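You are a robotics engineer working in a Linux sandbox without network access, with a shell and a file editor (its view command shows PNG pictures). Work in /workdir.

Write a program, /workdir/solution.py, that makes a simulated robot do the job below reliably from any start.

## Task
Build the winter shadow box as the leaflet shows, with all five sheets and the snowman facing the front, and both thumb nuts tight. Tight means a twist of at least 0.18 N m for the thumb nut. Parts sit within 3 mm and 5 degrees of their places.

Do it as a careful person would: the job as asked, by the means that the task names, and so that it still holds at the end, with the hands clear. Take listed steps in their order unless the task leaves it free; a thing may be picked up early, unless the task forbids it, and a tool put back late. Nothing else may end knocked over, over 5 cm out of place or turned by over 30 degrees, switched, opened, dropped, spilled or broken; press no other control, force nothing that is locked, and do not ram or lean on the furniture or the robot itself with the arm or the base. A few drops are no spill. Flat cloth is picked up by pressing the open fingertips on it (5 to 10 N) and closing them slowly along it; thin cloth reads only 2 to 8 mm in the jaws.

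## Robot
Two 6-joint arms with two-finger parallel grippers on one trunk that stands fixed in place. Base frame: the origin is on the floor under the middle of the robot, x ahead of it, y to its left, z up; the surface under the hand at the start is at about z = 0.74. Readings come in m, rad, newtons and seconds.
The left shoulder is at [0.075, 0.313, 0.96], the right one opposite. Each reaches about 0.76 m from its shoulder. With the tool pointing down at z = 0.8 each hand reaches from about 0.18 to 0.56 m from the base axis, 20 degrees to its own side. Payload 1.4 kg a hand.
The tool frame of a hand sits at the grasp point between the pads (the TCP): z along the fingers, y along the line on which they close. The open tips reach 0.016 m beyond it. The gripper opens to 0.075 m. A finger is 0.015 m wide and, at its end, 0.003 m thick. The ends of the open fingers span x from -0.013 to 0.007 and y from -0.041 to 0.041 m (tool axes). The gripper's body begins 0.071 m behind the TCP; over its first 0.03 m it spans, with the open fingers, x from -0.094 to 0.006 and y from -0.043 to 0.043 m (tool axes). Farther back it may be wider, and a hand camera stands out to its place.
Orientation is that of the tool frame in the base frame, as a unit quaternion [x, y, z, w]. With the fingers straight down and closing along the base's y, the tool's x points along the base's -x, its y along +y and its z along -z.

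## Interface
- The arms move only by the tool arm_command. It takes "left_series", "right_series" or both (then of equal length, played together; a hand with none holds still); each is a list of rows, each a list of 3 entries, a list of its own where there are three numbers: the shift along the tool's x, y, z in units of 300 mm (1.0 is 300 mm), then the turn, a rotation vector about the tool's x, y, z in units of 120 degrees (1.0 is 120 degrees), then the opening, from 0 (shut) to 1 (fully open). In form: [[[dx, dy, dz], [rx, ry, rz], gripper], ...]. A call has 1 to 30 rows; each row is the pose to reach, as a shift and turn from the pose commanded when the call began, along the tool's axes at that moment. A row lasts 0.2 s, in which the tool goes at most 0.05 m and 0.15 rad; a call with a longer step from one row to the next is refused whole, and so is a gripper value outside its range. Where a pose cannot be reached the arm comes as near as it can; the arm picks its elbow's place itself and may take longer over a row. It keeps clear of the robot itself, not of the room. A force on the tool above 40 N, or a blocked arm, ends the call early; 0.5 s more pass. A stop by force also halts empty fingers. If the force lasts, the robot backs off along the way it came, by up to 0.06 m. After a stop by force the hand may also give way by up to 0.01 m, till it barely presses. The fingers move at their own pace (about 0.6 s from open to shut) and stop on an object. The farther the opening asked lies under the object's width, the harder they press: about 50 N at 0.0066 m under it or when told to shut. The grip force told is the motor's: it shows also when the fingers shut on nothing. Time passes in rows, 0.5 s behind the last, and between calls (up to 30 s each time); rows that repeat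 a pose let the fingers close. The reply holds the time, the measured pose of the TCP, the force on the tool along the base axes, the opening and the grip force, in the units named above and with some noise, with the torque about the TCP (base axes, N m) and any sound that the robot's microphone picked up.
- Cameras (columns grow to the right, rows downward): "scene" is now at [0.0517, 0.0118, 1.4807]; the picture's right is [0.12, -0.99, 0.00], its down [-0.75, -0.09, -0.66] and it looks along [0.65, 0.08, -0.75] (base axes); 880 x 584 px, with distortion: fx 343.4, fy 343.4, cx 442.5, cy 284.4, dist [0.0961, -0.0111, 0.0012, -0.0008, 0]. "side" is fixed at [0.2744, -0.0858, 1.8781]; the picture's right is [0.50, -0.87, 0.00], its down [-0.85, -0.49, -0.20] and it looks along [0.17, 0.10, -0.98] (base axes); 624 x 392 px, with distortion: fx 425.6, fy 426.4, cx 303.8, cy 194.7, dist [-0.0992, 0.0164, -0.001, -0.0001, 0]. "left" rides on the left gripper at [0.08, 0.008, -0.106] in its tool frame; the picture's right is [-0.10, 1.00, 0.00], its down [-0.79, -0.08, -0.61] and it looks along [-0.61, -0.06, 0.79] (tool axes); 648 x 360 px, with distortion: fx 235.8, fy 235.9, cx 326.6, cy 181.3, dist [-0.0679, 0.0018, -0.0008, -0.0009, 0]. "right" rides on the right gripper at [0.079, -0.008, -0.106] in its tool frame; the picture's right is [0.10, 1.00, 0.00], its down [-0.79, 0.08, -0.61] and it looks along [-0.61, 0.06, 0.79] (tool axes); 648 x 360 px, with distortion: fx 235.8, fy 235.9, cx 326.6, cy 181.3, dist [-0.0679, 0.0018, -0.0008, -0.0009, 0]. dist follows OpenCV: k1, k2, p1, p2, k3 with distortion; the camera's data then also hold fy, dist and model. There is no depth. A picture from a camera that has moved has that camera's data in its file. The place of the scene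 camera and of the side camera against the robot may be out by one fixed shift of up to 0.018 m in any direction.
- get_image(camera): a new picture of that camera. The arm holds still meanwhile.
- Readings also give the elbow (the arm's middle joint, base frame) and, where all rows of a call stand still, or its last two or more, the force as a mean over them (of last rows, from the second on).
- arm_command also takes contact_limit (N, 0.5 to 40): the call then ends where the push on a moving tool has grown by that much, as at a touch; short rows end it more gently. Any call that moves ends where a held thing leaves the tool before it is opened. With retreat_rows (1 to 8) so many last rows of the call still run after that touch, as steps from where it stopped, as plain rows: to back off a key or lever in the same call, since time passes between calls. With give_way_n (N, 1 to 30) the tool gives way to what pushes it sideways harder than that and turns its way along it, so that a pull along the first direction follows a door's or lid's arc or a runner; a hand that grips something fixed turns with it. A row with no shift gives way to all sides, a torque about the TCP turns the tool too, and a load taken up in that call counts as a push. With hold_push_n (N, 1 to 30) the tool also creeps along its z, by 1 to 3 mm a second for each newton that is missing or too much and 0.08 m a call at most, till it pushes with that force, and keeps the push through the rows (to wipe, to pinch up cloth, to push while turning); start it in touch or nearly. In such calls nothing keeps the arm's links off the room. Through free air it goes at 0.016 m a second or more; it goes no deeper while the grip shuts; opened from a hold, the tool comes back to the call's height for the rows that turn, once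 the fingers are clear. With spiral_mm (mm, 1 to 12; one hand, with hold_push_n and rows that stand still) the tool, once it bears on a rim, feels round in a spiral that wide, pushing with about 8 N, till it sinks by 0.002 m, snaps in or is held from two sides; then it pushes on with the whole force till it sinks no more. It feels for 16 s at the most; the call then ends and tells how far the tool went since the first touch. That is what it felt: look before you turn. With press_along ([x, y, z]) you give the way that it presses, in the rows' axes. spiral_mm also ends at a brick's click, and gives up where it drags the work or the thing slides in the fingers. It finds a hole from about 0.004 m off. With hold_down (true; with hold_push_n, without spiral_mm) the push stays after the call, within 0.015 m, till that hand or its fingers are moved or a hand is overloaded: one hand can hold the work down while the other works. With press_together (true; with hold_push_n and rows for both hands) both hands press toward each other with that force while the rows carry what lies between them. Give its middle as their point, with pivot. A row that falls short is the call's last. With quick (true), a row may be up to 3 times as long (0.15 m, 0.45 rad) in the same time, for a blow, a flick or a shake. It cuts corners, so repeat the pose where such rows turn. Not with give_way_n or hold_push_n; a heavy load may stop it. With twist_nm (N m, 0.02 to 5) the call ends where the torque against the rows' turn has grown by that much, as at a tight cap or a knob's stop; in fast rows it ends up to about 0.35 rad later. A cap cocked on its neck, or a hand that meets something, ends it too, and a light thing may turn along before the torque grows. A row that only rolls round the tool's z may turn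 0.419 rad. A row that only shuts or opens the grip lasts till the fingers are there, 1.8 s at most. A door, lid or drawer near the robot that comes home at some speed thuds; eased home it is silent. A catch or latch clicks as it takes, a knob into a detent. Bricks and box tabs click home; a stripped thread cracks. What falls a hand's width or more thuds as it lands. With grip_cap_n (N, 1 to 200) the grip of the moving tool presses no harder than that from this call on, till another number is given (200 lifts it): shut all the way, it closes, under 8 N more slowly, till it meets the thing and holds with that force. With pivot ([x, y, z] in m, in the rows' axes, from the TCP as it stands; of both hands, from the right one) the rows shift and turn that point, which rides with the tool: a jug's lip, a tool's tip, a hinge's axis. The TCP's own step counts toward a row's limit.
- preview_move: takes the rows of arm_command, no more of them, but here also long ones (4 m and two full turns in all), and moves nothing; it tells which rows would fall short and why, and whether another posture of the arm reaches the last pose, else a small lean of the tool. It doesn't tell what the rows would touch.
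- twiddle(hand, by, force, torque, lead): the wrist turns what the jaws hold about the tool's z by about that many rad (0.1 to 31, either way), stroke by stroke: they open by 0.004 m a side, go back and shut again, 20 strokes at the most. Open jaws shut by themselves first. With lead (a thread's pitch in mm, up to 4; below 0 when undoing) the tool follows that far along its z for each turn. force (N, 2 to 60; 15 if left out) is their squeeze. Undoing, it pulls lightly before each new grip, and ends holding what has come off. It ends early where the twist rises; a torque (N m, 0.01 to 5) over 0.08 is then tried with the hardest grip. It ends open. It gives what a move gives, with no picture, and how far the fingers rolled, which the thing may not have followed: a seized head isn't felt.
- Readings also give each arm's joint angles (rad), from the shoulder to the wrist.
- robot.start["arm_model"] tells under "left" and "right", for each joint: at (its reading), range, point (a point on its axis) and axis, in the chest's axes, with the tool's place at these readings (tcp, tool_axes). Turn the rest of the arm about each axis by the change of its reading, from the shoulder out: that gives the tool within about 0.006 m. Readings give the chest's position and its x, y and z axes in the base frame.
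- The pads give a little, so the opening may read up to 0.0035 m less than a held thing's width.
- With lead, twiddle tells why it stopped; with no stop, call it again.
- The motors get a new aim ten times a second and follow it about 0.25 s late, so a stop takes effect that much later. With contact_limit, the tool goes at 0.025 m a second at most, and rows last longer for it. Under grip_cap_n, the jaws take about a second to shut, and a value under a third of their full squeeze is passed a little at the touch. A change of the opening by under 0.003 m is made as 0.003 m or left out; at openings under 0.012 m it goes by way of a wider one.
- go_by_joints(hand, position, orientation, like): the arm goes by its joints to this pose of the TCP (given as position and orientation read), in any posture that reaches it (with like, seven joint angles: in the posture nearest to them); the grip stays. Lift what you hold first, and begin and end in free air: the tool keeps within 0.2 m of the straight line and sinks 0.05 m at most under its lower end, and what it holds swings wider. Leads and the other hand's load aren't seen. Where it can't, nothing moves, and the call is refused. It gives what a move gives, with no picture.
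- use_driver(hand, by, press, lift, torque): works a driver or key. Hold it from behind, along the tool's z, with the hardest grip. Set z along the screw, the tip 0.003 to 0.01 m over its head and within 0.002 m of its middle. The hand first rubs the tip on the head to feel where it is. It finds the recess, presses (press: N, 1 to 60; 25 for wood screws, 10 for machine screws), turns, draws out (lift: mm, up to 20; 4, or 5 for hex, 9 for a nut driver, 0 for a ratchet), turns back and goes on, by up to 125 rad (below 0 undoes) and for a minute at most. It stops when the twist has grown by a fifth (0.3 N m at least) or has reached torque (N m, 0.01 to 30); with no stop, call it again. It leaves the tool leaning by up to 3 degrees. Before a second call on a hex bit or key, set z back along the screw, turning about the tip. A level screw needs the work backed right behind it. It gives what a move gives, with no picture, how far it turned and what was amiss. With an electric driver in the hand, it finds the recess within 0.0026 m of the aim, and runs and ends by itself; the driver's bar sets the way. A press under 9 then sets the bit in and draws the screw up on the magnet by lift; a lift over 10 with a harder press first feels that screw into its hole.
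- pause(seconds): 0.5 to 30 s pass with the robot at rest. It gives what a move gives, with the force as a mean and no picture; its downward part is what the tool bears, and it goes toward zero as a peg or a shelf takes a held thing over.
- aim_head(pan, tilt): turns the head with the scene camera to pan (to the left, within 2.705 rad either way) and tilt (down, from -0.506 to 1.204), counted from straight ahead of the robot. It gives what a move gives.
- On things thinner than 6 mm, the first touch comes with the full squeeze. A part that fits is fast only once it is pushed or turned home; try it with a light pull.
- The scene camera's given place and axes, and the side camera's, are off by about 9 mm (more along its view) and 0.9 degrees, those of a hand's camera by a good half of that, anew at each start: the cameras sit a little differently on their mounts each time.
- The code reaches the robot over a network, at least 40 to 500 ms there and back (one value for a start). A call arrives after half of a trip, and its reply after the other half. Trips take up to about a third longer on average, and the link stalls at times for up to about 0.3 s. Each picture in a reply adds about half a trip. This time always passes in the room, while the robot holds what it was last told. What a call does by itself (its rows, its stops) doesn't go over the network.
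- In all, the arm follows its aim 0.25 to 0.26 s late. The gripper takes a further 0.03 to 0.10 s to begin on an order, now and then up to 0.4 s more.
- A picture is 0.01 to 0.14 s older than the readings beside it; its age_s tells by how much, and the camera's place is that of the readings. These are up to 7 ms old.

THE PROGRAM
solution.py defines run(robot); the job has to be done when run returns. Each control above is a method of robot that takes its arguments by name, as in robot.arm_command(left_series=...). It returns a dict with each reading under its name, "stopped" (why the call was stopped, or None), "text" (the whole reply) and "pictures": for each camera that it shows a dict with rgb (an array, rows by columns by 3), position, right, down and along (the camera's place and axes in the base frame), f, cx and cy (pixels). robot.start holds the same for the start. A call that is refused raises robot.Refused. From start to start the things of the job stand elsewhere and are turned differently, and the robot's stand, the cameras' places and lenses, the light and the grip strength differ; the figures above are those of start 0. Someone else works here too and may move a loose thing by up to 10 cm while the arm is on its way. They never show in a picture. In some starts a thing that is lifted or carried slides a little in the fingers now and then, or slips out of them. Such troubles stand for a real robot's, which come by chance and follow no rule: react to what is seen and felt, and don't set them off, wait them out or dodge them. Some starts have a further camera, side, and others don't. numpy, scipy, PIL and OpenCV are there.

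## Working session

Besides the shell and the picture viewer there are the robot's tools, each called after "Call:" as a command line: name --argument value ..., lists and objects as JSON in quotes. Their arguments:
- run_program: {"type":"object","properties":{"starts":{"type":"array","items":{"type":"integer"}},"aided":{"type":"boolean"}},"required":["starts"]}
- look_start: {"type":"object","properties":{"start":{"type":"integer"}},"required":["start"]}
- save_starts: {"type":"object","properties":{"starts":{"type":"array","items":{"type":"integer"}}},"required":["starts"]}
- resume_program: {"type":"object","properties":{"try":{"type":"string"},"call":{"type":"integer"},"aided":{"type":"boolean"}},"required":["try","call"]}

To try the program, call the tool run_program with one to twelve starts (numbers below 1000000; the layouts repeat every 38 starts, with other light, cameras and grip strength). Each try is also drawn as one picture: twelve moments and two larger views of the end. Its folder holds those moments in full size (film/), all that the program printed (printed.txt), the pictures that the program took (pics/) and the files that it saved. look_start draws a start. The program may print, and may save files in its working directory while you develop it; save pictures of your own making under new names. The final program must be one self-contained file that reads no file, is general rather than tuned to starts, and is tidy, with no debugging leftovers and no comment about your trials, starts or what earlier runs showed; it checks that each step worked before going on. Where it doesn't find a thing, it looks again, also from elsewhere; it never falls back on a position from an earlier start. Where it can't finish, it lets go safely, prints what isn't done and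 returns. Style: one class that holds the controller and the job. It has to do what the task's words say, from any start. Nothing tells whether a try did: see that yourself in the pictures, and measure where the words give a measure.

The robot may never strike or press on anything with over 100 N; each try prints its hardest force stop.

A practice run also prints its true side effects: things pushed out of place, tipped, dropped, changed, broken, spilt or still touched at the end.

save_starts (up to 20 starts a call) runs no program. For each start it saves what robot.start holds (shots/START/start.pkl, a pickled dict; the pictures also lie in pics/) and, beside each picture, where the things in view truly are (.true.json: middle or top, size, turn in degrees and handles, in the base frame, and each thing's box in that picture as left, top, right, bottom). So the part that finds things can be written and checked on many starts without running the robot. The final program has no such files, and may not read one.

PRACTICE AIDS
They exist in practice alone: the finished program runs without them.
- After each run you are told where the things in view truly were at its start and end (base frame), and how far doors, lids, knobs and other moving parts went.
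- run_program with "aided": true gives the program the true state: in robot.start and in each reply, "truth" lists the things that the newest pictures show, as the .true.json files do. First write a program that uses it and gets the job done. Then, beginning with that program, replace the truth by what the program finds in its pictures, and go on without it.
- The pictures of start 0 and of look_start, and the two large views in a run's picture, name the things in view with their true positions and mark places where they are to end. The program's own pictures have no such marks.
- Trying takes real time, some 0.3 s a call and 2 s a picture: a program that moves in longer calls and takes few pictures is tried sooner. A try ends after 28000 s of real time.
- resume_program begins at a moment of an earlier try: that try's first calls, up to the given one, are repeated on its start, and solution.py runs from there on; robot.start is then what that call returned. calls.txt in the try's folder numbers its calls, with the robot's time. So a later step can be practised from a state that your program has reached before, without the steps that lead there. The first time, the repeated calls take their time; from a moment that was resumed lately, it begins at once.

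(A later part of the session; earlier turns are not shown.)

View /workdir/v/a.png

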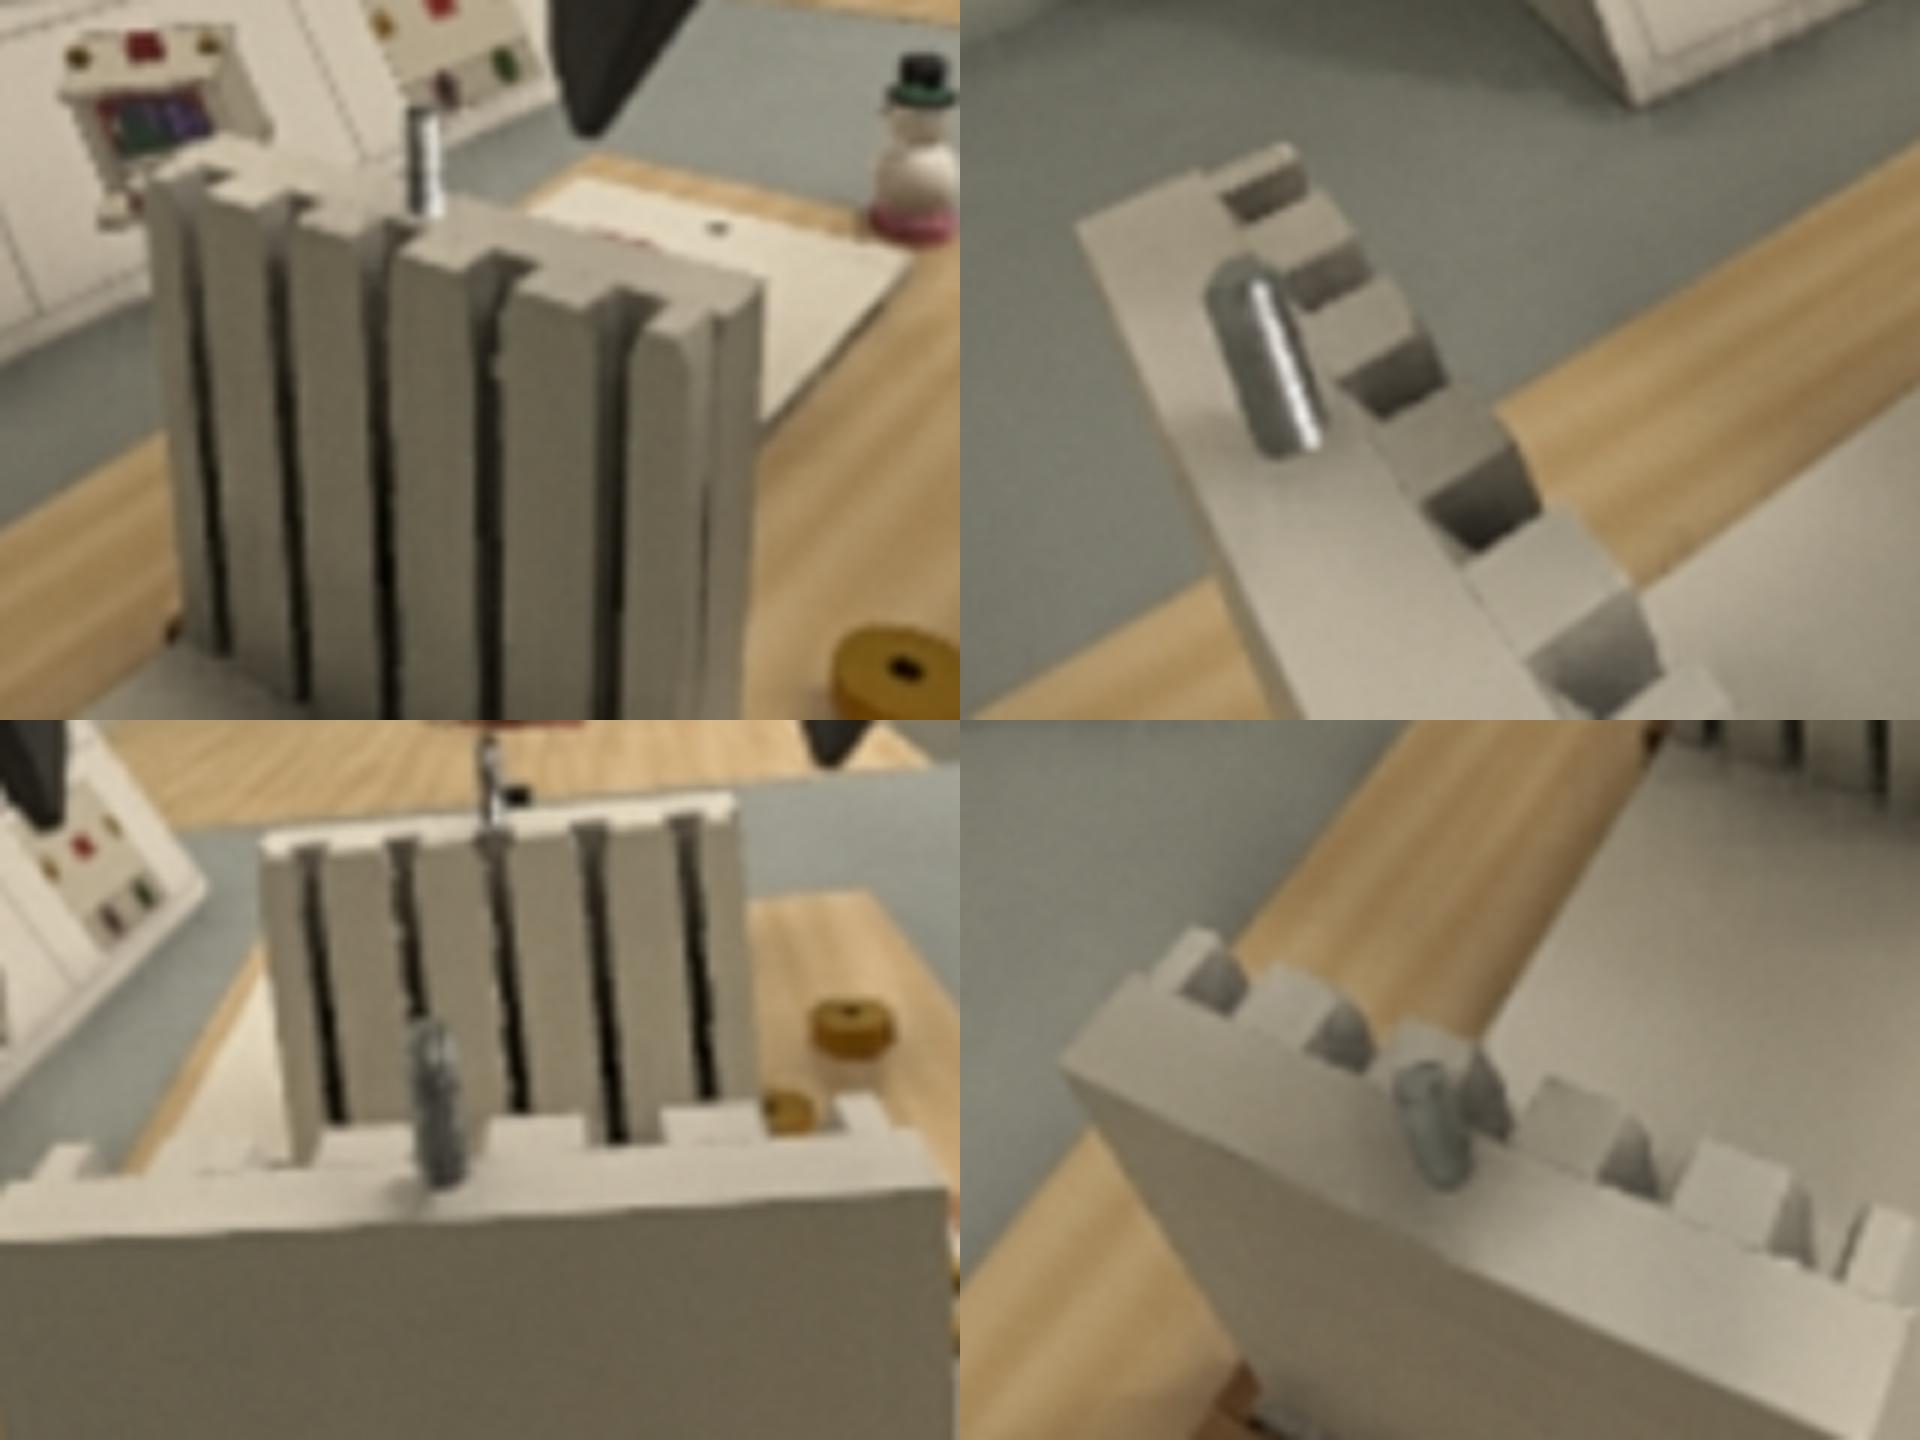

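```bash
cd /workdir && cat > vis0.py <<'E'
import numpy as np, cv2, math
from k2 import *
def app(T,P): return np.asarray(P)@T[:3,:3].T+T[:3,3]
def twist(v): return pose(v[:3],rotv(v[3:]))
class View:
    def __init__(s,p):
        s.rgb=p['rgb']; s.T=pose(p['position'],np.array([p['right'],p['down'],p['along']]).T)
        u,_,vt=np.linalg.svd(s.T[:3,:3]); s.T[:3,:3]=u@vt
        s.f=np.array([p['f'],p.get('fy',p['f'])]); s.c=np.array([p['cx'],p['cy']]); s.dist=np.array(p.get('dist',[0]*5),float)
        s.img=cv2.GaussianBlur(np.sqrt(s.rgb.astype(np.float32)+12),(0,0),0.6); s.h,s.w=s.rgb.shape[:2]
    def pix(s,C):
        z=np.maximum(C[...,2],1e-3); x=np.clip(C[...,0]/z,-2,2); y=np.clip(C[...,1]/z,-2,2); r2=np.minimum(x*x+y*y,4.2)
        k1,k2,p1,p2,k3=s.dist; d=1+r2*(k1+r2*(k2+r2*k3))
        return np.stack([x*d+2*p1*x*y+p2*(r2+2*x*x),y*d+p1*(r2+2*y*y)+2*p2*x*y],-1)*s.f+s.c
    def project(s,P,T=None): return s.pix(app(inv(s.T if T is None else T),P))
    def rays(s,uv):
        d=(np.asarray(uv,float)-s.c)/s.f; p=d.copy()
        for _ in range(25): p+=d-(s.pix(np.concatenate([p,np.ones_like(p[...,:1])],-1))-s.c)/s.f
        return np.concatenate([p,np.ones_like(p[...,:1])],-1)
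    def sample(s,img,uv):
        uv=uv.astype(np.float32); sh=uv.shape[:-1]; uv=uv.reshape(sh[0],-1,2)
        return cv2.remap(img,uv[...,0],uv[...,1],cv2.INTER_LINEAR,borderMode=cv2.BORDER_REPLICATE).reshape(*sh,-1)
    def edges(s,uv,n,r,step=0.5):
        t=np.arange(-r-1,r+1.01,step); tg=n[:,::-1]*[1,-1]
        prof=sum(s.sample(s.img,uv[:,None]+n[:,None]*t[None,:,None]+tg[:,None]*a) for a in(-1.,0.,1.))/3
        g=np.linalg.norm(prof[:,2:]-prof[:,:-2],axis=-1)/(2*step); t=t[1:-1]
        pk=(g[:,1:-1]>=g[:,2:])&(g[:,1:-1]>g[:,:-2])
        sc=np.where(pk,np.minimum(g[:,1:-1],0.8)*np.exp(-0.5*(t[1:-1]/(0.6*r))**2),0); k=sc.argmax(1); i=np.arange(len(k))
        a,b,c=g[i,k],g[i,k+1],g[i,k+2]
        return t[k+1]+step*np.clip(0.5*(a-c)/np.minimum(a-2*b+c,-1e-6),-1,1),np.where(sc[i,k]>0,b,0)
def hidden(eye,P,boxes):
    out=np.zeros(len(P),bool)
    for T,lo,hi in boxes:
        Ti=inv(T); p=app(Ti,P); d=app(Ti,eye)-p; d[np.abs(d)<1e-9]=1e-9
        a=(np.add(lo,3e-4)-p)/d; b=(np.subtract(hi,3e-4)-p)/d
        t0=np.minimum(a,b).max(1); t1=np.maximum(a,b).min(1)
        out|=(t0<t1)&(t1>0)&(t0<1)
    return out
E
cat > geo.py <<'E'
from vis0 import *
I4=np.eye(4)
G0=dict(zb=749,bx0=-116,bx1=144,by=360,zf=757,fx0=-74,fx1=74,fy=90,zt=860,wx0=-34,wx1=74,wy1=86,wy0=71,ty=62,s0=-20,sp=20,sw=2.3,mw=4.3,tx0=-28,tx1=68,
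 rx=-55,ry=43,ro=17,ri=13,rz=761,sx=20,sy=79,sr=3,
 shx=-76,shp=45,shy=235,shw=70,shz=849)
def model(g,cnt=None):
    g=type('g',(),{k:v/1000 for k,v in g.items()}); P=[];D=[];N=[];L=[];B=[]
    def seg(a,b,n,lab,nrm=(0,0,0)):
        a=np.array(a,float);b=np.array(b,float); t=(np.arange(n)+.5)/n
        P.append(a+(b-a)*t[:,None]); D.append(np.tile((b-a)/np.linalg.norm(b-a),(n,1))); N.append(np.tile(nrm,(n,1))); L.extend([lab]*n)
    def circ(c,r,n,lab,face=0):
        a=np.arange(n)*2*np.pi/n; e=np.c_[np.cos(a),np.sin(a),0*a]
        P.append(np.array(c)+r*e); D.append(np.c_[-e[:,1],e[:,0],0*a]); N.append(e*face); L.extend([lab]*n)
    def box(lo,hi): B.append((I4,np.minimum(lo,hi),np.maximum(lo,hi)))
    seg((g.bx0,-g.by,g.zb),(g.bx0,g.by,g.zb),60,'board'); seg((g.bx1,-g.by,g.zb),(g.bx1,g.by,g.zb),60,'board')
    seg((g.bx0,-g.by,.74),(g.bx0,g.by,.74),40,'boardlow',(-1,0,0))
    seg((g.fx0,-g.fy,g.zf),(g.fx0,g.fy,g.zf),24,'floor'); seg((g.fx1,-.06,g.zf),(g.fx1,.06,g.zf),16,'floor')
    box((g.fx0,-g.fy,g.zb),(g.fx1,g.fy,g.zf))
    for s in(1,-1):
        seg((g.bx0,s*g.by,g.zb),(g.bx1,s*g.by,g.zb),24,'board')
        seg((g.fx0,s*g.fy,g.zf),(-.04,s*g.fy,g.zf),5,'floor')
        box((g.wx0,s*g.wy0,g.zf),(g.wx1,s*g.wy1,g.zt)); box((g.tx0,s*g.ty,g.zf),(g.tx1,s*g.wy0,g.zt-.0005))
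        seg((g.wx0,s*g.wy1,g.zt),(g.wx1,s*g.wy1,g.zt),20,'wall')
        for x in(g.wx0,g.wx1):
            seg((x,s*g.wy1,g.zf),(x,s*g.wy1,g.zt),18,'wall'); seg((x,s*g.wy0,g.zt),(x,s*g.wy1,g.zt),3,'wall')
        for x in(g.tx0,g.tx1): seg((x,s*g.ty,g.zf),(x,s*g.ty,g.zt-.012),14,'tooth')
        for k in range(5):
            x=g.s0+k*g.sp
            for e in(1,-1):
                seg((x+e*g.sw,s*g.ty,g.zf+.003),(x+e*g.sw,s*g.ty,g.zt-.018),10,'slot',(0,-s,0))
                seg((x+e*g.mw,s*(g.ty+.002),g.zt),(x+e*g.mw,s*(g.wy0-.002),g.zt),2,'mouth')
            seg((x-.003,s*g.wy0,g.zt),(x+.003,s*g.wy0,g.zt),2,'mouth')
            if k<4: seg((x+g.mw+.002,s*g.ty,g.zt),(x+g.sp-g.mw-.002,s*g.ty,g.zt),3,'toothtop')
        circ((g.rx,s*g.ry,g.rz),g.ro,24,'ring'); circ((g.rx,s*g.ry,g.rz),g.ri,20,'ring'); circ((g.rx,s*g.ry,g.zf),g.ro,24,'ringlow',1)
    for k in range(5):
        x=g.shx+k*g.shp; box((x-.002,g.shy-g.shw,g.zb),(x+.002,g.shy+g.shw,g.shz))
        seg((x+.002,g.shy-g.shw,g.shz),(x+.002,g.shy+g.shw,g.shz),16,'sheet')
    return np.vstack(P),np.vstack(D),np.vstack(N),np.array(L),B
def gripmask(v):
    m=(cv2.GaussianBlur(v.rgb,(0,0),1).max(2)<62).astype(np.uint8); m=cv2.morphologyEx(m,cv2.MORPH_OPEN,np.ones((7,7),np.uint8))
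    return cv2.dilate(m,np.ones((11,11),np.uint8))
def seen(v,T,M,margin=3):
    P,D,N,L,B=M; C=app(inv(T),P); uv=v.pix(C); d=v.project(P+D*1e-3,T)-uv; ln=np.linalg.norm(d,axis=1)+1e-9
    ok=(C[:,2]>.03)&(np.abs(C[:,0])<1.75*C[:,2])&(np.abs(C[:,1])<1.2*C[:,2])&(uv>margin).all(1)&(uv<[v.w-margin,v.h-margin]).all(1)&(((T[:3,3]-P)*N).sum(1)>=0)&~hidden(T[:3,3],P,B)
    i=np.clip(uv.round().astype(int),0,[v.w-1,v.h-1]); ok&=v.mask[i[:,1],i[:,0]]==0
    return ok,uv,d[:,::-1]*[1,-1]/ln[:,None]
def coarse(v,T,M,span=0.13):
    gx=cv2.Sobel(cv2.GaussianBlur(v.img,(0,0),1.),-1,1,0)/8; gy=cv2.Sobel(cv2.GaussianBlur(v.img,(0,0),1.),-1,0,1)/8
    maps=[]
    for k in range(8):
        a=k*np.pi/8; al=np.linalg.norm(gx*np.cos(a)+gy*np.sin(a),axis=2); ac=np.linalg.norm(-gx*np.sin(a)+gy*np.cos(a),axis=2)
        m=np.minimum(np.maximum(al-1.5*ac,0),.3)*(v.mask==0); m=cv2.GaussianBlur(cv2.dilate(m,np.ones((3,3),np.uint8)),(0,0),1.5); maps.append(m-cv2.GaussianBlur(m,(0,0),8)*.7)
    maps=np.array(maps); ok,uv,n=seen(v,T,M); P=M[0][ok]; b=np.round(np.arctan2(n[ok,1],n[ok,0])/(np.pi/8)).astype(int)%8
    a=np.arange(-span,span+.001,.013); W=np.stack(np.meshgrid(a,a,np.arange(-.1,.101,.025)),-1).reshape(-1,3); R=Rot.from_rotvec(W).as_matrix()
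    C=app(inv(T),P)[::2]; b=b[::2]; u=v.pix(np.einsum('nj,kji->kni',C,R)).round().astype(int); ins=(u>=0).all(-1)&(u<[v.w,v.h]).all(-1); u=np.clip(u,0,[v.w-1,v.h-1])
    sc=(maps[b[None],u[...,1],u[...,0]]*ins).sum(1); return T@pose(R=R[sc.argmax()])
def jac(v,T,P,n):
    uv=v.project(P,T); return np.stack([((v.project(P,T@twist(e*1e-5))-uv)*n).sum(1)/1e-5 for e in np.eye(6)],1)
def fit(v,T,M,radii=(8,6,4,3,2,2)):
    T0=T
    for r in radii:
        ok,uv,n=seen(v,T,M); e,g=v.edges(uv[ok],n[ok],r); J=jac(v,T,M[0][ok],n[ok]); x=np.zeros(6)
        for _ in range(6):
            res=e-J@x; w=np.clip((g-.06)/.25,0,1)/(1+(res/(r*.25))**2)**2
            x=np.linalg.solve(J.T@(J*w[:,None])+np.diag([1/.004**2]*3+[1/.03**2]*3),J.T@(w*e))
        T=T@twist(x)
    return T,float(np.mean((np.abs(res)<.7)&(g>.1)))
def overlay(v,T,M,s=3):
    im=cv2.resize(v.rgb,None,fx=s,fy=s,interpolation=cv2.INTER_CUBIC); ok,uv,n=seen(v,T,M)
    for u in uv[ok]: cv2.circle(im,tuple(((u+.5)*s-.5).round().astype(int).tolist()),1,(255,0,0),-1)
    return im[::-1,::-1]
E
cat > t2.py <<'E'
from geo import *
from common import pickle,grid,save
import time
M=model(G0); out=[]
for s,fy in((19,.038),(2,-.012)):
    st,rec,log=pickle.load(open(f'runs/008_start{s}/rec.pkl','rb'))
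    for i in range(12,60):
        tag,cam,r,rd=rec[i]
        if tag not in('frame','rack'): continue
        v=View(r['pictures'][cam]); v.mask=gripmask(v); T0=pose([-.513,-fy,0])@v.T
        T=coarse(v,T0,M); T,q=fit(v,T,M); out.append([s,i,cam,v,T0,T,rd])
        print(s,i,round(q,2),np.round((T[:3,3]-T0[:3,3])*1000),np.degrees(logm(T[:3,:3]@T0[:3,:3].T)).round(1),end=' | ' if i%2==0 else '\n')
pickle.dump(out,open('views.pkl','wb'))
save('a',grid([overlay(out[k][3],out[k][5],M,2)[150:,200:1100] for k in(0,4,8,11,30,36)],2))
E
time python t2.py
```

```text
19 12 0.56 [-6. -6.  0.] [ 1.5 -2.6  0.6] | 19 13 0.48 [-3. -1. -5.] [ 1.2 -2.1 -0.4]
19 14 0.53 [ 1.  1. -7.] [-0.  -2.4 -1.1] | 19 15 0.6 [-1.  3.  2.] [ 0.4 -2.2 -0.2]
19 16 0.55 [ 4. -1.  3.] [ 1.9 -1.  -0.7] | 19 17 0.54 [-5. -4.  2.] [ 1.2 -2.5  0. ]
19 18 0.56 [-3. -1.  2.] [ 1.5 -1.9  0.1] | 19 19 0.56 [-1. -4. -1.] [ 1.1 -1.7  0.2]
19 20 0.44 [-4.  0. -5.] [ 0.7 -2.9 -0.6] | 19 21 0.63 [-1.  4. -5.] [-0.5 -1.7 -0.3]
19 22 0.56 [ 3. -4.  2.] [ 1.2 -1.  -0.6] | 19 23 0.58 [ 1.  6. -4.] [-0.4 -1.7 -0.4]
19 24 0.52 [-5. -1. -6.] [ 0.4 -2.7 -0.5] | 19 25 0.6 [-2.  4. -4.] [-0.3 -1.9 -0.5]
19 26 0.54 [-1. -2.  2.] [ 1.2 -2.1 -0.3] | 19 27 0.45 [-4. -2. -7.] [ 0.8 -2.7 -0.3]
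19 28 0.49 [-4.  2. -9.] [ 0.1 -2.6 -0.6] | 19 29 0.5 [-5. -3. -5.] [ 1.1 -2.3 -0.6]
19 30 0.61 [-5. -3.  2.] [ 1.1 -2.5  0.3] | 19 31 0.47 [-3. -1. -4.] [ 0.2 -2.3 -0.5]
19 32 0.57 [-1.  0.  5.] [ 0.6 -2.3 -0.6] | 19 33 0.59 [-5. -5. -1.] [ 1.  -2.3  0.2]
19 34 0.56 [-6.  1.  3.] [ 1.4 -1.2 -0. ] | 19 35 0.61 [-1.  4.  1.] [ 1.  -1.4 -0.5]
19 36 0.77 [0. 6. 1.] [ 0.6 -1.6 -0.3] | 19 37 0.56 [-3.  3. -3.] [ 0.9 -1.9 -0.7]
19 38 0.57 [ 4. -9. -2.] [-3.8  1.3  0.1] | 19 39 0.38 [ 2. -3. -1.] [-5.9  0.7 -1.8]
19 40 0.47 [-0. -6. -6.] [-4.9  2.1 -1.5] | 19 41 0.58 [ 6. -5.  0.] [-4.8  1.7 -0.8]
19 42 0.48 [  5.  -9. -10.] [-4.8  0.5 -0.5] | 19 43 0.58 [10. -6.  0.] [-3.9  2.8  0.8]
19 44 0.45 [-2.  4. -5.] [-6.2 -0.  -2.9] | 19 45 0.48 [ 1. -8. -4.] [-3.9  1.   0. ]
19 46 0.39 [-1. -5. -1.] [-6.9  2.9 -0. ] | 19 47 0.55 [ 4. -6. -1.] [-3.5  0.8 -1.9]
19 48 0.46 [ 0. -6. -7.] [-4.8  0.7 -0.7] | 19 49 0.53 [ 6. -3.  1.] [-5.1  1.5  0.4]
19 50 0.49 [  5. -10.  -2.] [-4.3  0.6  0.1] | 19 51 0.48 [ 3. -7. -6.] [-4.4  0.8  0.3]
19 52 0.51 [ 5. -9. -9.] [-4.7  0.6 -0.6] | 19 53 0.61 [ 6. -2.  3.] [-4.9  1.9 -0. ]
19 54 0.44 [ 1. -0. -3.] [-6.   0.3 -2.5] | 19 55 0.4 [-5. -1. 14.] [-8.5  3.2 -0.2]
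19 56 0.47 [  1.  -7. -10.] [-5.5 -0.3 -0.2] | 19 57 0.55 [ 3. -9. -5.] [-4.3  0.9  0.4]
19 58 0.58 [ 8. -3. -2.] [-4.8  2.5 -0.7] | 19 59 0.45 [  9. -11.  -7.] [-4.4  1.6 -0.3]
2 12 0.6 [8. 3. 1.] [3.3 3.  0.4] | 2 13 0.47 [ 8. 10. -2.] [ 3.4  3.1 -0.6]
2 14 0.49 [ 4.  3. -4.] [3.7 2.9 0.7] | 2 15 0.47 [ 2.  4. -0.] [2.1 3.7 1.2]
2 16 0.53 [4. 5. 4.] [3.5 3.3 0.5] | 2 17 0.6 [ 1.  4. -1.] [2.9 3.1 0.1]
2 18 0.57 [17.  2. 11.] [ 1.8  0.7 -0.4] | 2 19 0.62 [11.  3.  2.] [3.2 3.8 0.2]
2 20 0.35 [ 2.  4. -3.] [4.5 2.5 1.3] | 2 21 0.5 [ 4.  1. -2.] [3.  2.8 0.3]
2 22 0.47 [ 7.  6. -3.] [ 4.   2.1 -0.5] | 2 23 0.48 [ 5.  5. -5.] [4.5 4.6 0.2]
2 24 0.6 [ 4.  5. -3.] [2.7 3.3 0.1] | 2 25 0.5 [10.  5. -1.] [4.2 3.7 0.5]
2 26 0.4 [ 6.  9. -0.] [ 3.7  2.6 -0.4] | 2 27 0.49 [ 2.  7. -3.] [ 3.8  2.3 -0.6]
2 28 0.63 [ 4.  3. -1.] [2.7 3.3 0.3] | 2 29 0.64 [11.  2.  1.] [ 2.9  3.6 -0. ]
2 30 0.48 [11.  8. -2.] [ 3.1  3.8 -0.5] | 2 31 0.53 [ 7.  4. -0.] [ 3.3  3.1 -0.6]
2 32 0.48 [-3.  1. -2.] [4.4 2.2 1.2] | 2 33 0.52 [ 9.  6. -5.] [ 4.2  2.8 -0.2]
2 34 0.59 [3. 8. 1.] [1.4 4.  0. ] | 2 35 0.64 [9. 6. 2.] [ 1.   4.4 -0.5]
2 36 0.73 [9. 7. 0.] [ 0.7  4.1 -0.1] | 2 37 0.54 [ 3.  3. -1.] [2.4 3.7 0.8]
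2 38 0.54 [  8. -11.   0.] [-0.7 -0.5  1. ] | 2 39 0.49 [-8. -4. -9.] [-3.9 -0.7  0.8]
2 40 0.45 [ 0. -4.  5.] [-3.4  1.2  0.9] | 2 41 0.43 [ -0. -10.  -4.] [-1.1 -2.4  0.6]
2 42 0.53 [ 2. -9.  2.] [-2.9 -0.3  0.2] | 2 43 0.48 [-11.  -3.  -5.] [-3.  -1.1  0.4]
2 44 0.53 [-2. -6.  3.] [-2.3 -0.4  0.6] | 2 45 0.52 [ 2. -7.  3.] [-2.7 -0.8  0.3]
2 46 0.51 [-4. -6.  0.] [-2.8 -0.4  1. ] | 2 47 0.54 [-3. -9. -1.] [-2.7 -0.6 -0.3]
2 48 0.59 [ 3. -4.  8.] [-2.4 -0.3  0.7] | 2 49 0.5 [ -7.  -5. -14.] [-2.5 -1.8 -0.5]
2 50 0.56 [ 1. -4.  5.] [-2.6 -0.5  0.7] | 2 51 0.53 [-5. -5. -2.] [-3.2 -0.6  1.1]
2 52 0.48 [-4. -9. -0.] [-2.2 -0.6  1.3] | 2 53 0.52 [ 5. -9.  6.] [-2.1 -1.1  1.2]
2 54 0.55 [ 1. -7.  2.] [-2.7 -0.6  0.5] | 2 55 0.52 [  5. -11.   3.] [-1.6 -0.6  1.5]
2 56 0.59 [  2. -12.  -8.] [-2.3 -1.9  0.7] | 2 57 0.61 [  2. -13.   2.] [-2.  -1.1  0.7]
2 58 0.47 [-11.  -3.  -3.] [-2.6 -1.4  0.6] | 2 59 0.52 [-7. -7. -8.] [-2.3 -1.2  0.3]
real	0m36.664s
user	0m33.487s
sys	0m3.311s
```

View /workdir/v/a.png

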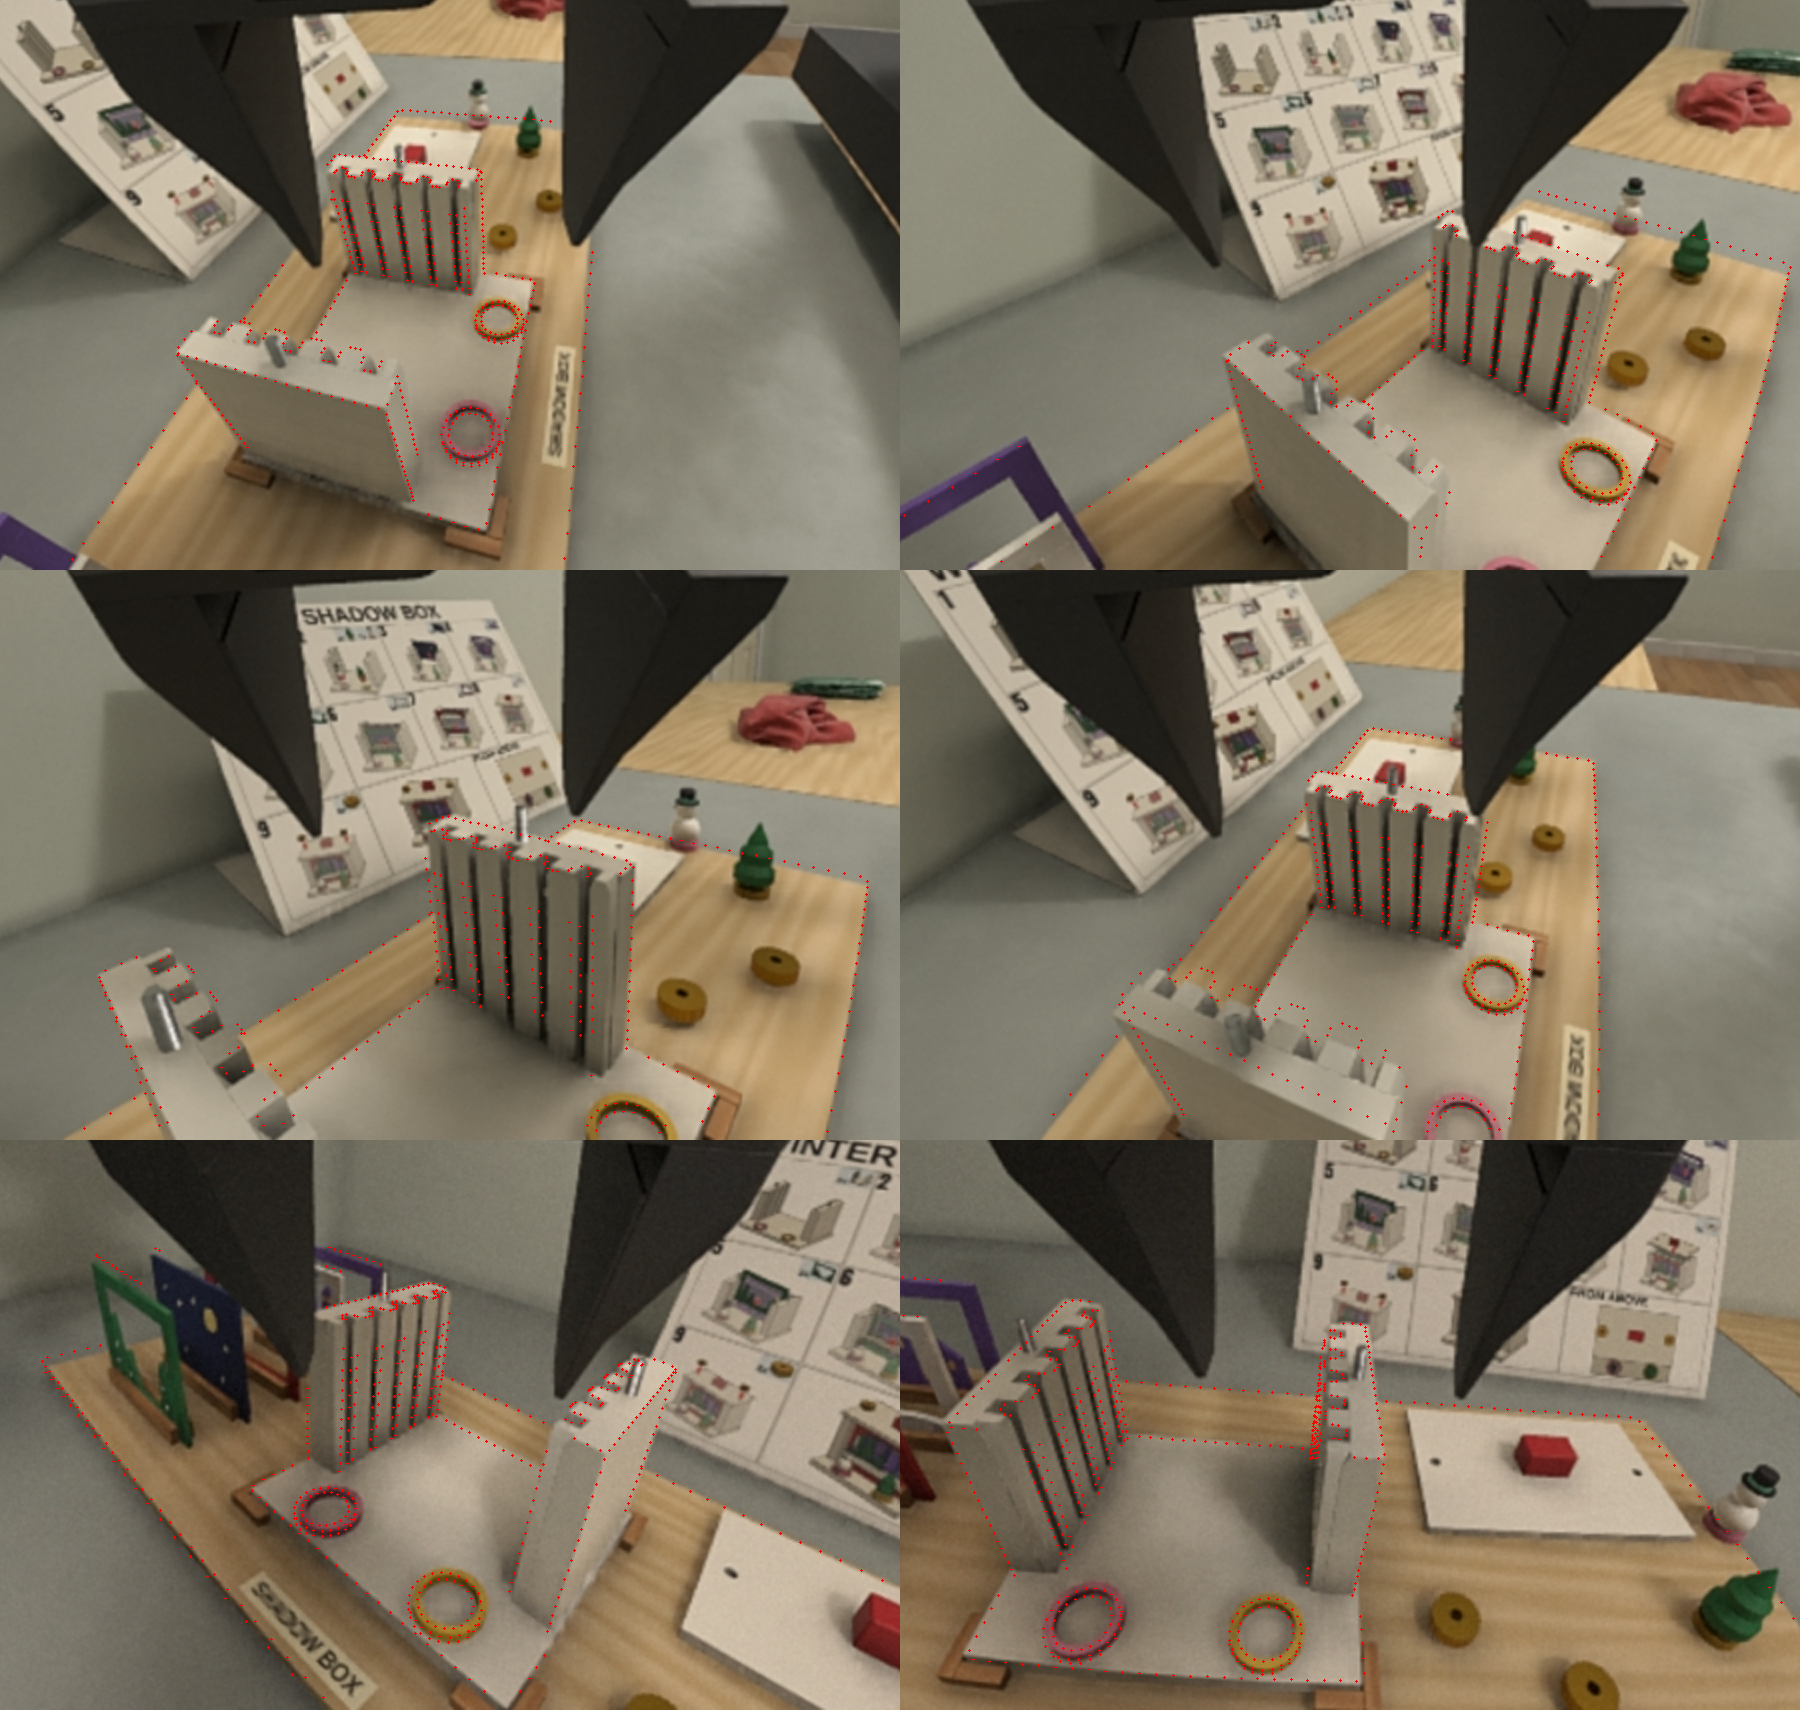

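```bash
cd /workdir && cat > bundle.py <<'E'
from geo import *
from common import pickle,grid,save
def bundle(views,model,G,fixed,radii,show=True):
    keys=[k for k in G if k not in fixed]
    for r in radii:
        M=model(G); dP=[(model({**G,k:G[k]+.01})[0]-M[0])*100 for k in keys]; data=[]
        for w in views:
            v,T=w[3],w[5]; ok,uv,n=seen(v,T,M); e,g=v.edges(uv[ok],n[ok],r); P=M[0][ok]; n=n[ok]; uv=uv[ok]
            Jp=np.stack([((v.project(P+d*1e-5,T)-uv)*n).sum(1)/1e-5 for d in np.eye(3)],1)
            data.append([e,g,jac(v,T,P,n),np.stack([(Jp*d[ok]).sum(1) for d in dP],1),np.zeros(6),M[3][ok]])
        y=np.zeros(len(keys))
        for it in range(8):
            H=np.eye(len(keys))*.01; b=np.zeros(len(keys)); keep=[]
            for e,g,J,Jg,x,_ in data:
                res=e-J@x-Jg@y; w=np.clip((g-.06)/.25,0,1)/(1+(res/(r*.25))**2)**2
                A=np.linalg.inv(J.T@(J*w[:,None])+np.diag([1/.01**2]*3+[1/.05**2]*3)); Bm=J.T@(Jg*w[:,None]); c=J.T@(w*e)
                H+=Jg.T@(Jg*w[:,None])-Bm.T@A@Bm; b+=Jg.T@(w*e)-Bm.T@A@c; keep.append((A,Bm,c))
            y=np.linalg.solve(H,b)
            for d,(A,Bm,c) in zip(data,keep): d[4]=A@(c-Bm@y)
        for k,d in zip(keys,y): G[k]+=d
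        for w,d in zip(views,data): w[5]=w[5]@twist(d[4])
        res=np.concatenate([d[0]-d[2]@d[4]-d[3]@y for d in data]); g=np.concatenate([d[1] for d in data]); L=np.concatenate([d[5] for d in data])
        print(r,'inl',np.mean((abs(res)<.7)&(g>.1)).round(3),end=' ')
    print(); print({k:round(float(v),2) for k,v in G.items()})
    print({l:(round(float(np.mean((abs(res[L==l])<.7)&(g[L==l]>.1))),2),round(float(np.median(abs(res[L==l]))),2)) for l in set(L.tolist())})
    return G
if __name__=='__main__':
    views=pickle.load(open('views.pkl','rb')); G=dict(G0); G.update(wy1=86,ty=63)
    G=bundle(views,model,G,['zb','by','fx0','fx1','sx','sy','sr','shw','shy'],[8,8,6,6,5,4,4,3,3,2,2,2])
    pickle.dump(views,open('views2.pkl','wb')); M=model(G)
    save('a',grid([overlay(views[k][3],views[k][5],M,3)[400:,400:1400] for k in(4,8,11,36)],2))
E
time python bundle.py
```

```text
8 inl 0.66 8 inl 0.727 6 inl 0.752 6 inl 0.755 5 inl 0.763 4 inl 0.774 4 inl 0.776 3 inl 0.785 3 inl 0.785 2 inl 0.787 2 inl 0.788 2 inl 0.789 
{'zb': 749.0, 'bx0': -115.8, 'bx1': 143.88, 'by': 360.0, 'zf': 760.78, 'fx0': -74.0, 'fx1': 74.0, 'fy': 90.06, 'zt': 863.0, 'wx0': -32.0, 'wx1': 72.22, 'wy1': 87.08, 'wy0': 73.61, 'ty': 64.65, 's0': -20.05, 'sp': 20.05, 'sw': 2.17, 'mw': 4.2, 'tx0': -31.08, 'tx1': 71.19, 'rx': -54.06, 'ry': 42.83, 'ro': 17.06, 'ri': 13.58, 'rz': 764.35, 'sx': 20.0, 'sy': 79.0, 'sr': 3.0, 'shx': -76.29, 'shp': 45.36, 'shy': 235.0, 'shw': 70.0, 'shz': 849.62}
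{'board': (0.88, 0.13), 'ringlow': (0.27, 1.12), 'tooth': (0.75, 0.33), 'wall': (0.85, 0.23), 'mouth': (0.88, 0.2), 'toothtop': (0.91, 0.19), 'ring': (0.55, 0.62), 'slot': (0.9, 0.2), 'floor': (0.96, 0.13), 'boardlow': (0.64, 0.5), 'sheet': (0.55, 0.53)}
real	0m7.559s
user	0m7.002s
sys	0m0.754s
```

View /workdir/v/a.png

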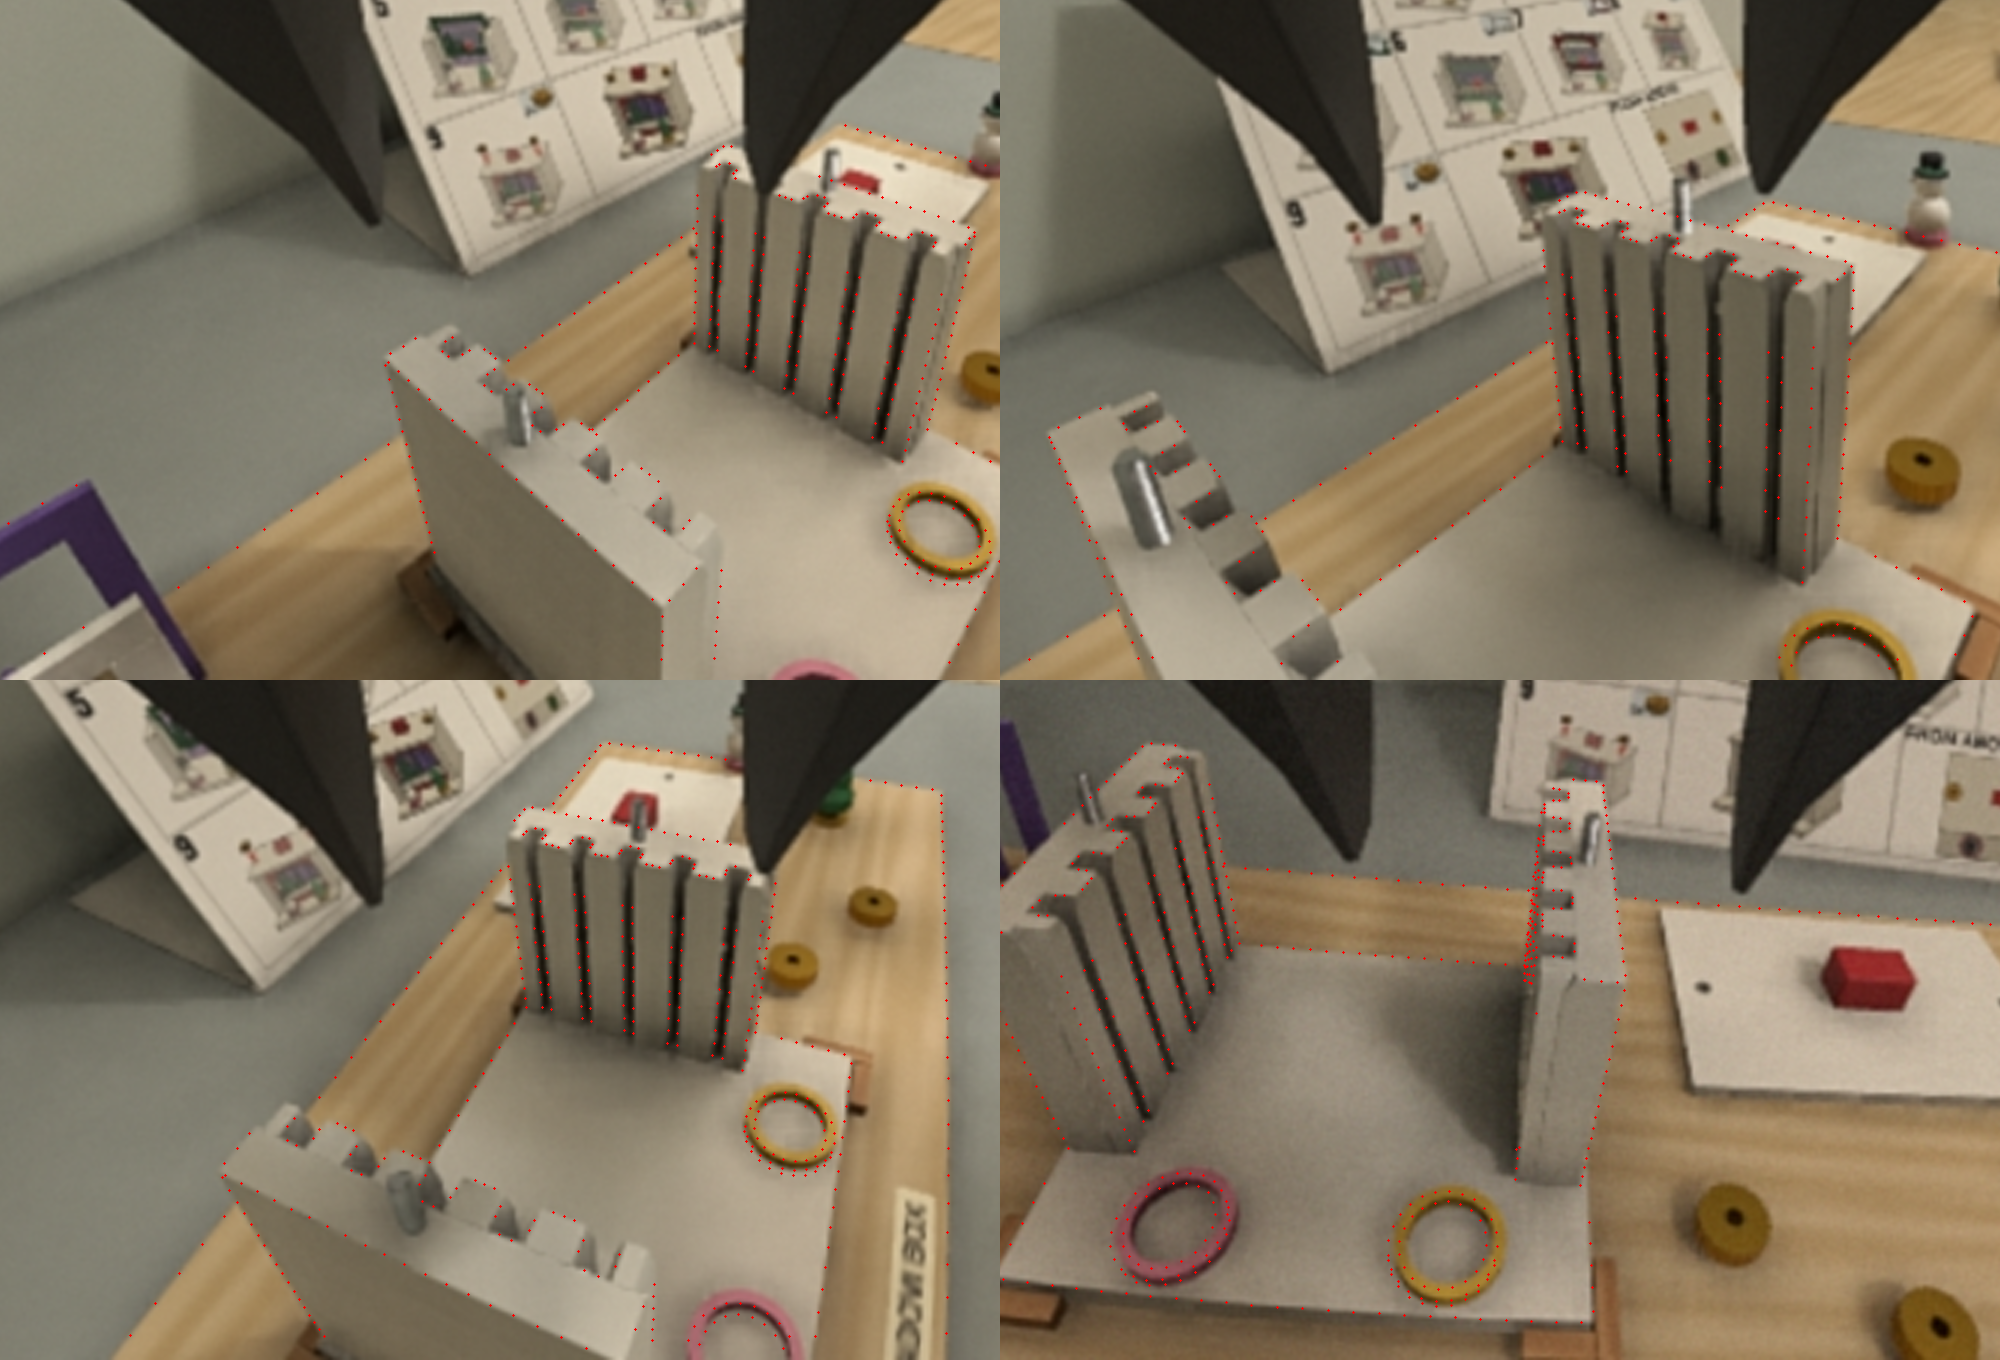

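```bash
cd /workdir && cat > t1.py <<'E'
from common import *
st,rec,log=pickle.load(open('runs/008_start19/rec.pkl','rb'))
def im(i): return rec[i][2]['pictures'][rec[i][1]]['rgb'][::-1,::-1]
def z(i,x,y,w=320,h=200,s=3): return cv2.resize(np.ascontiguousarray(im(i)[y:y+h,x:x+w]),None,fx=s,fy=s,interpolation=cv2.INTER_CUBIC)
save('a',grid([z(34,160,160),z(36,160,160),z(61,160,140),z(63,160,150),z(68,160,150),z(71,160,150)],2))
E
python t1.py
```

```text
(no output)
```

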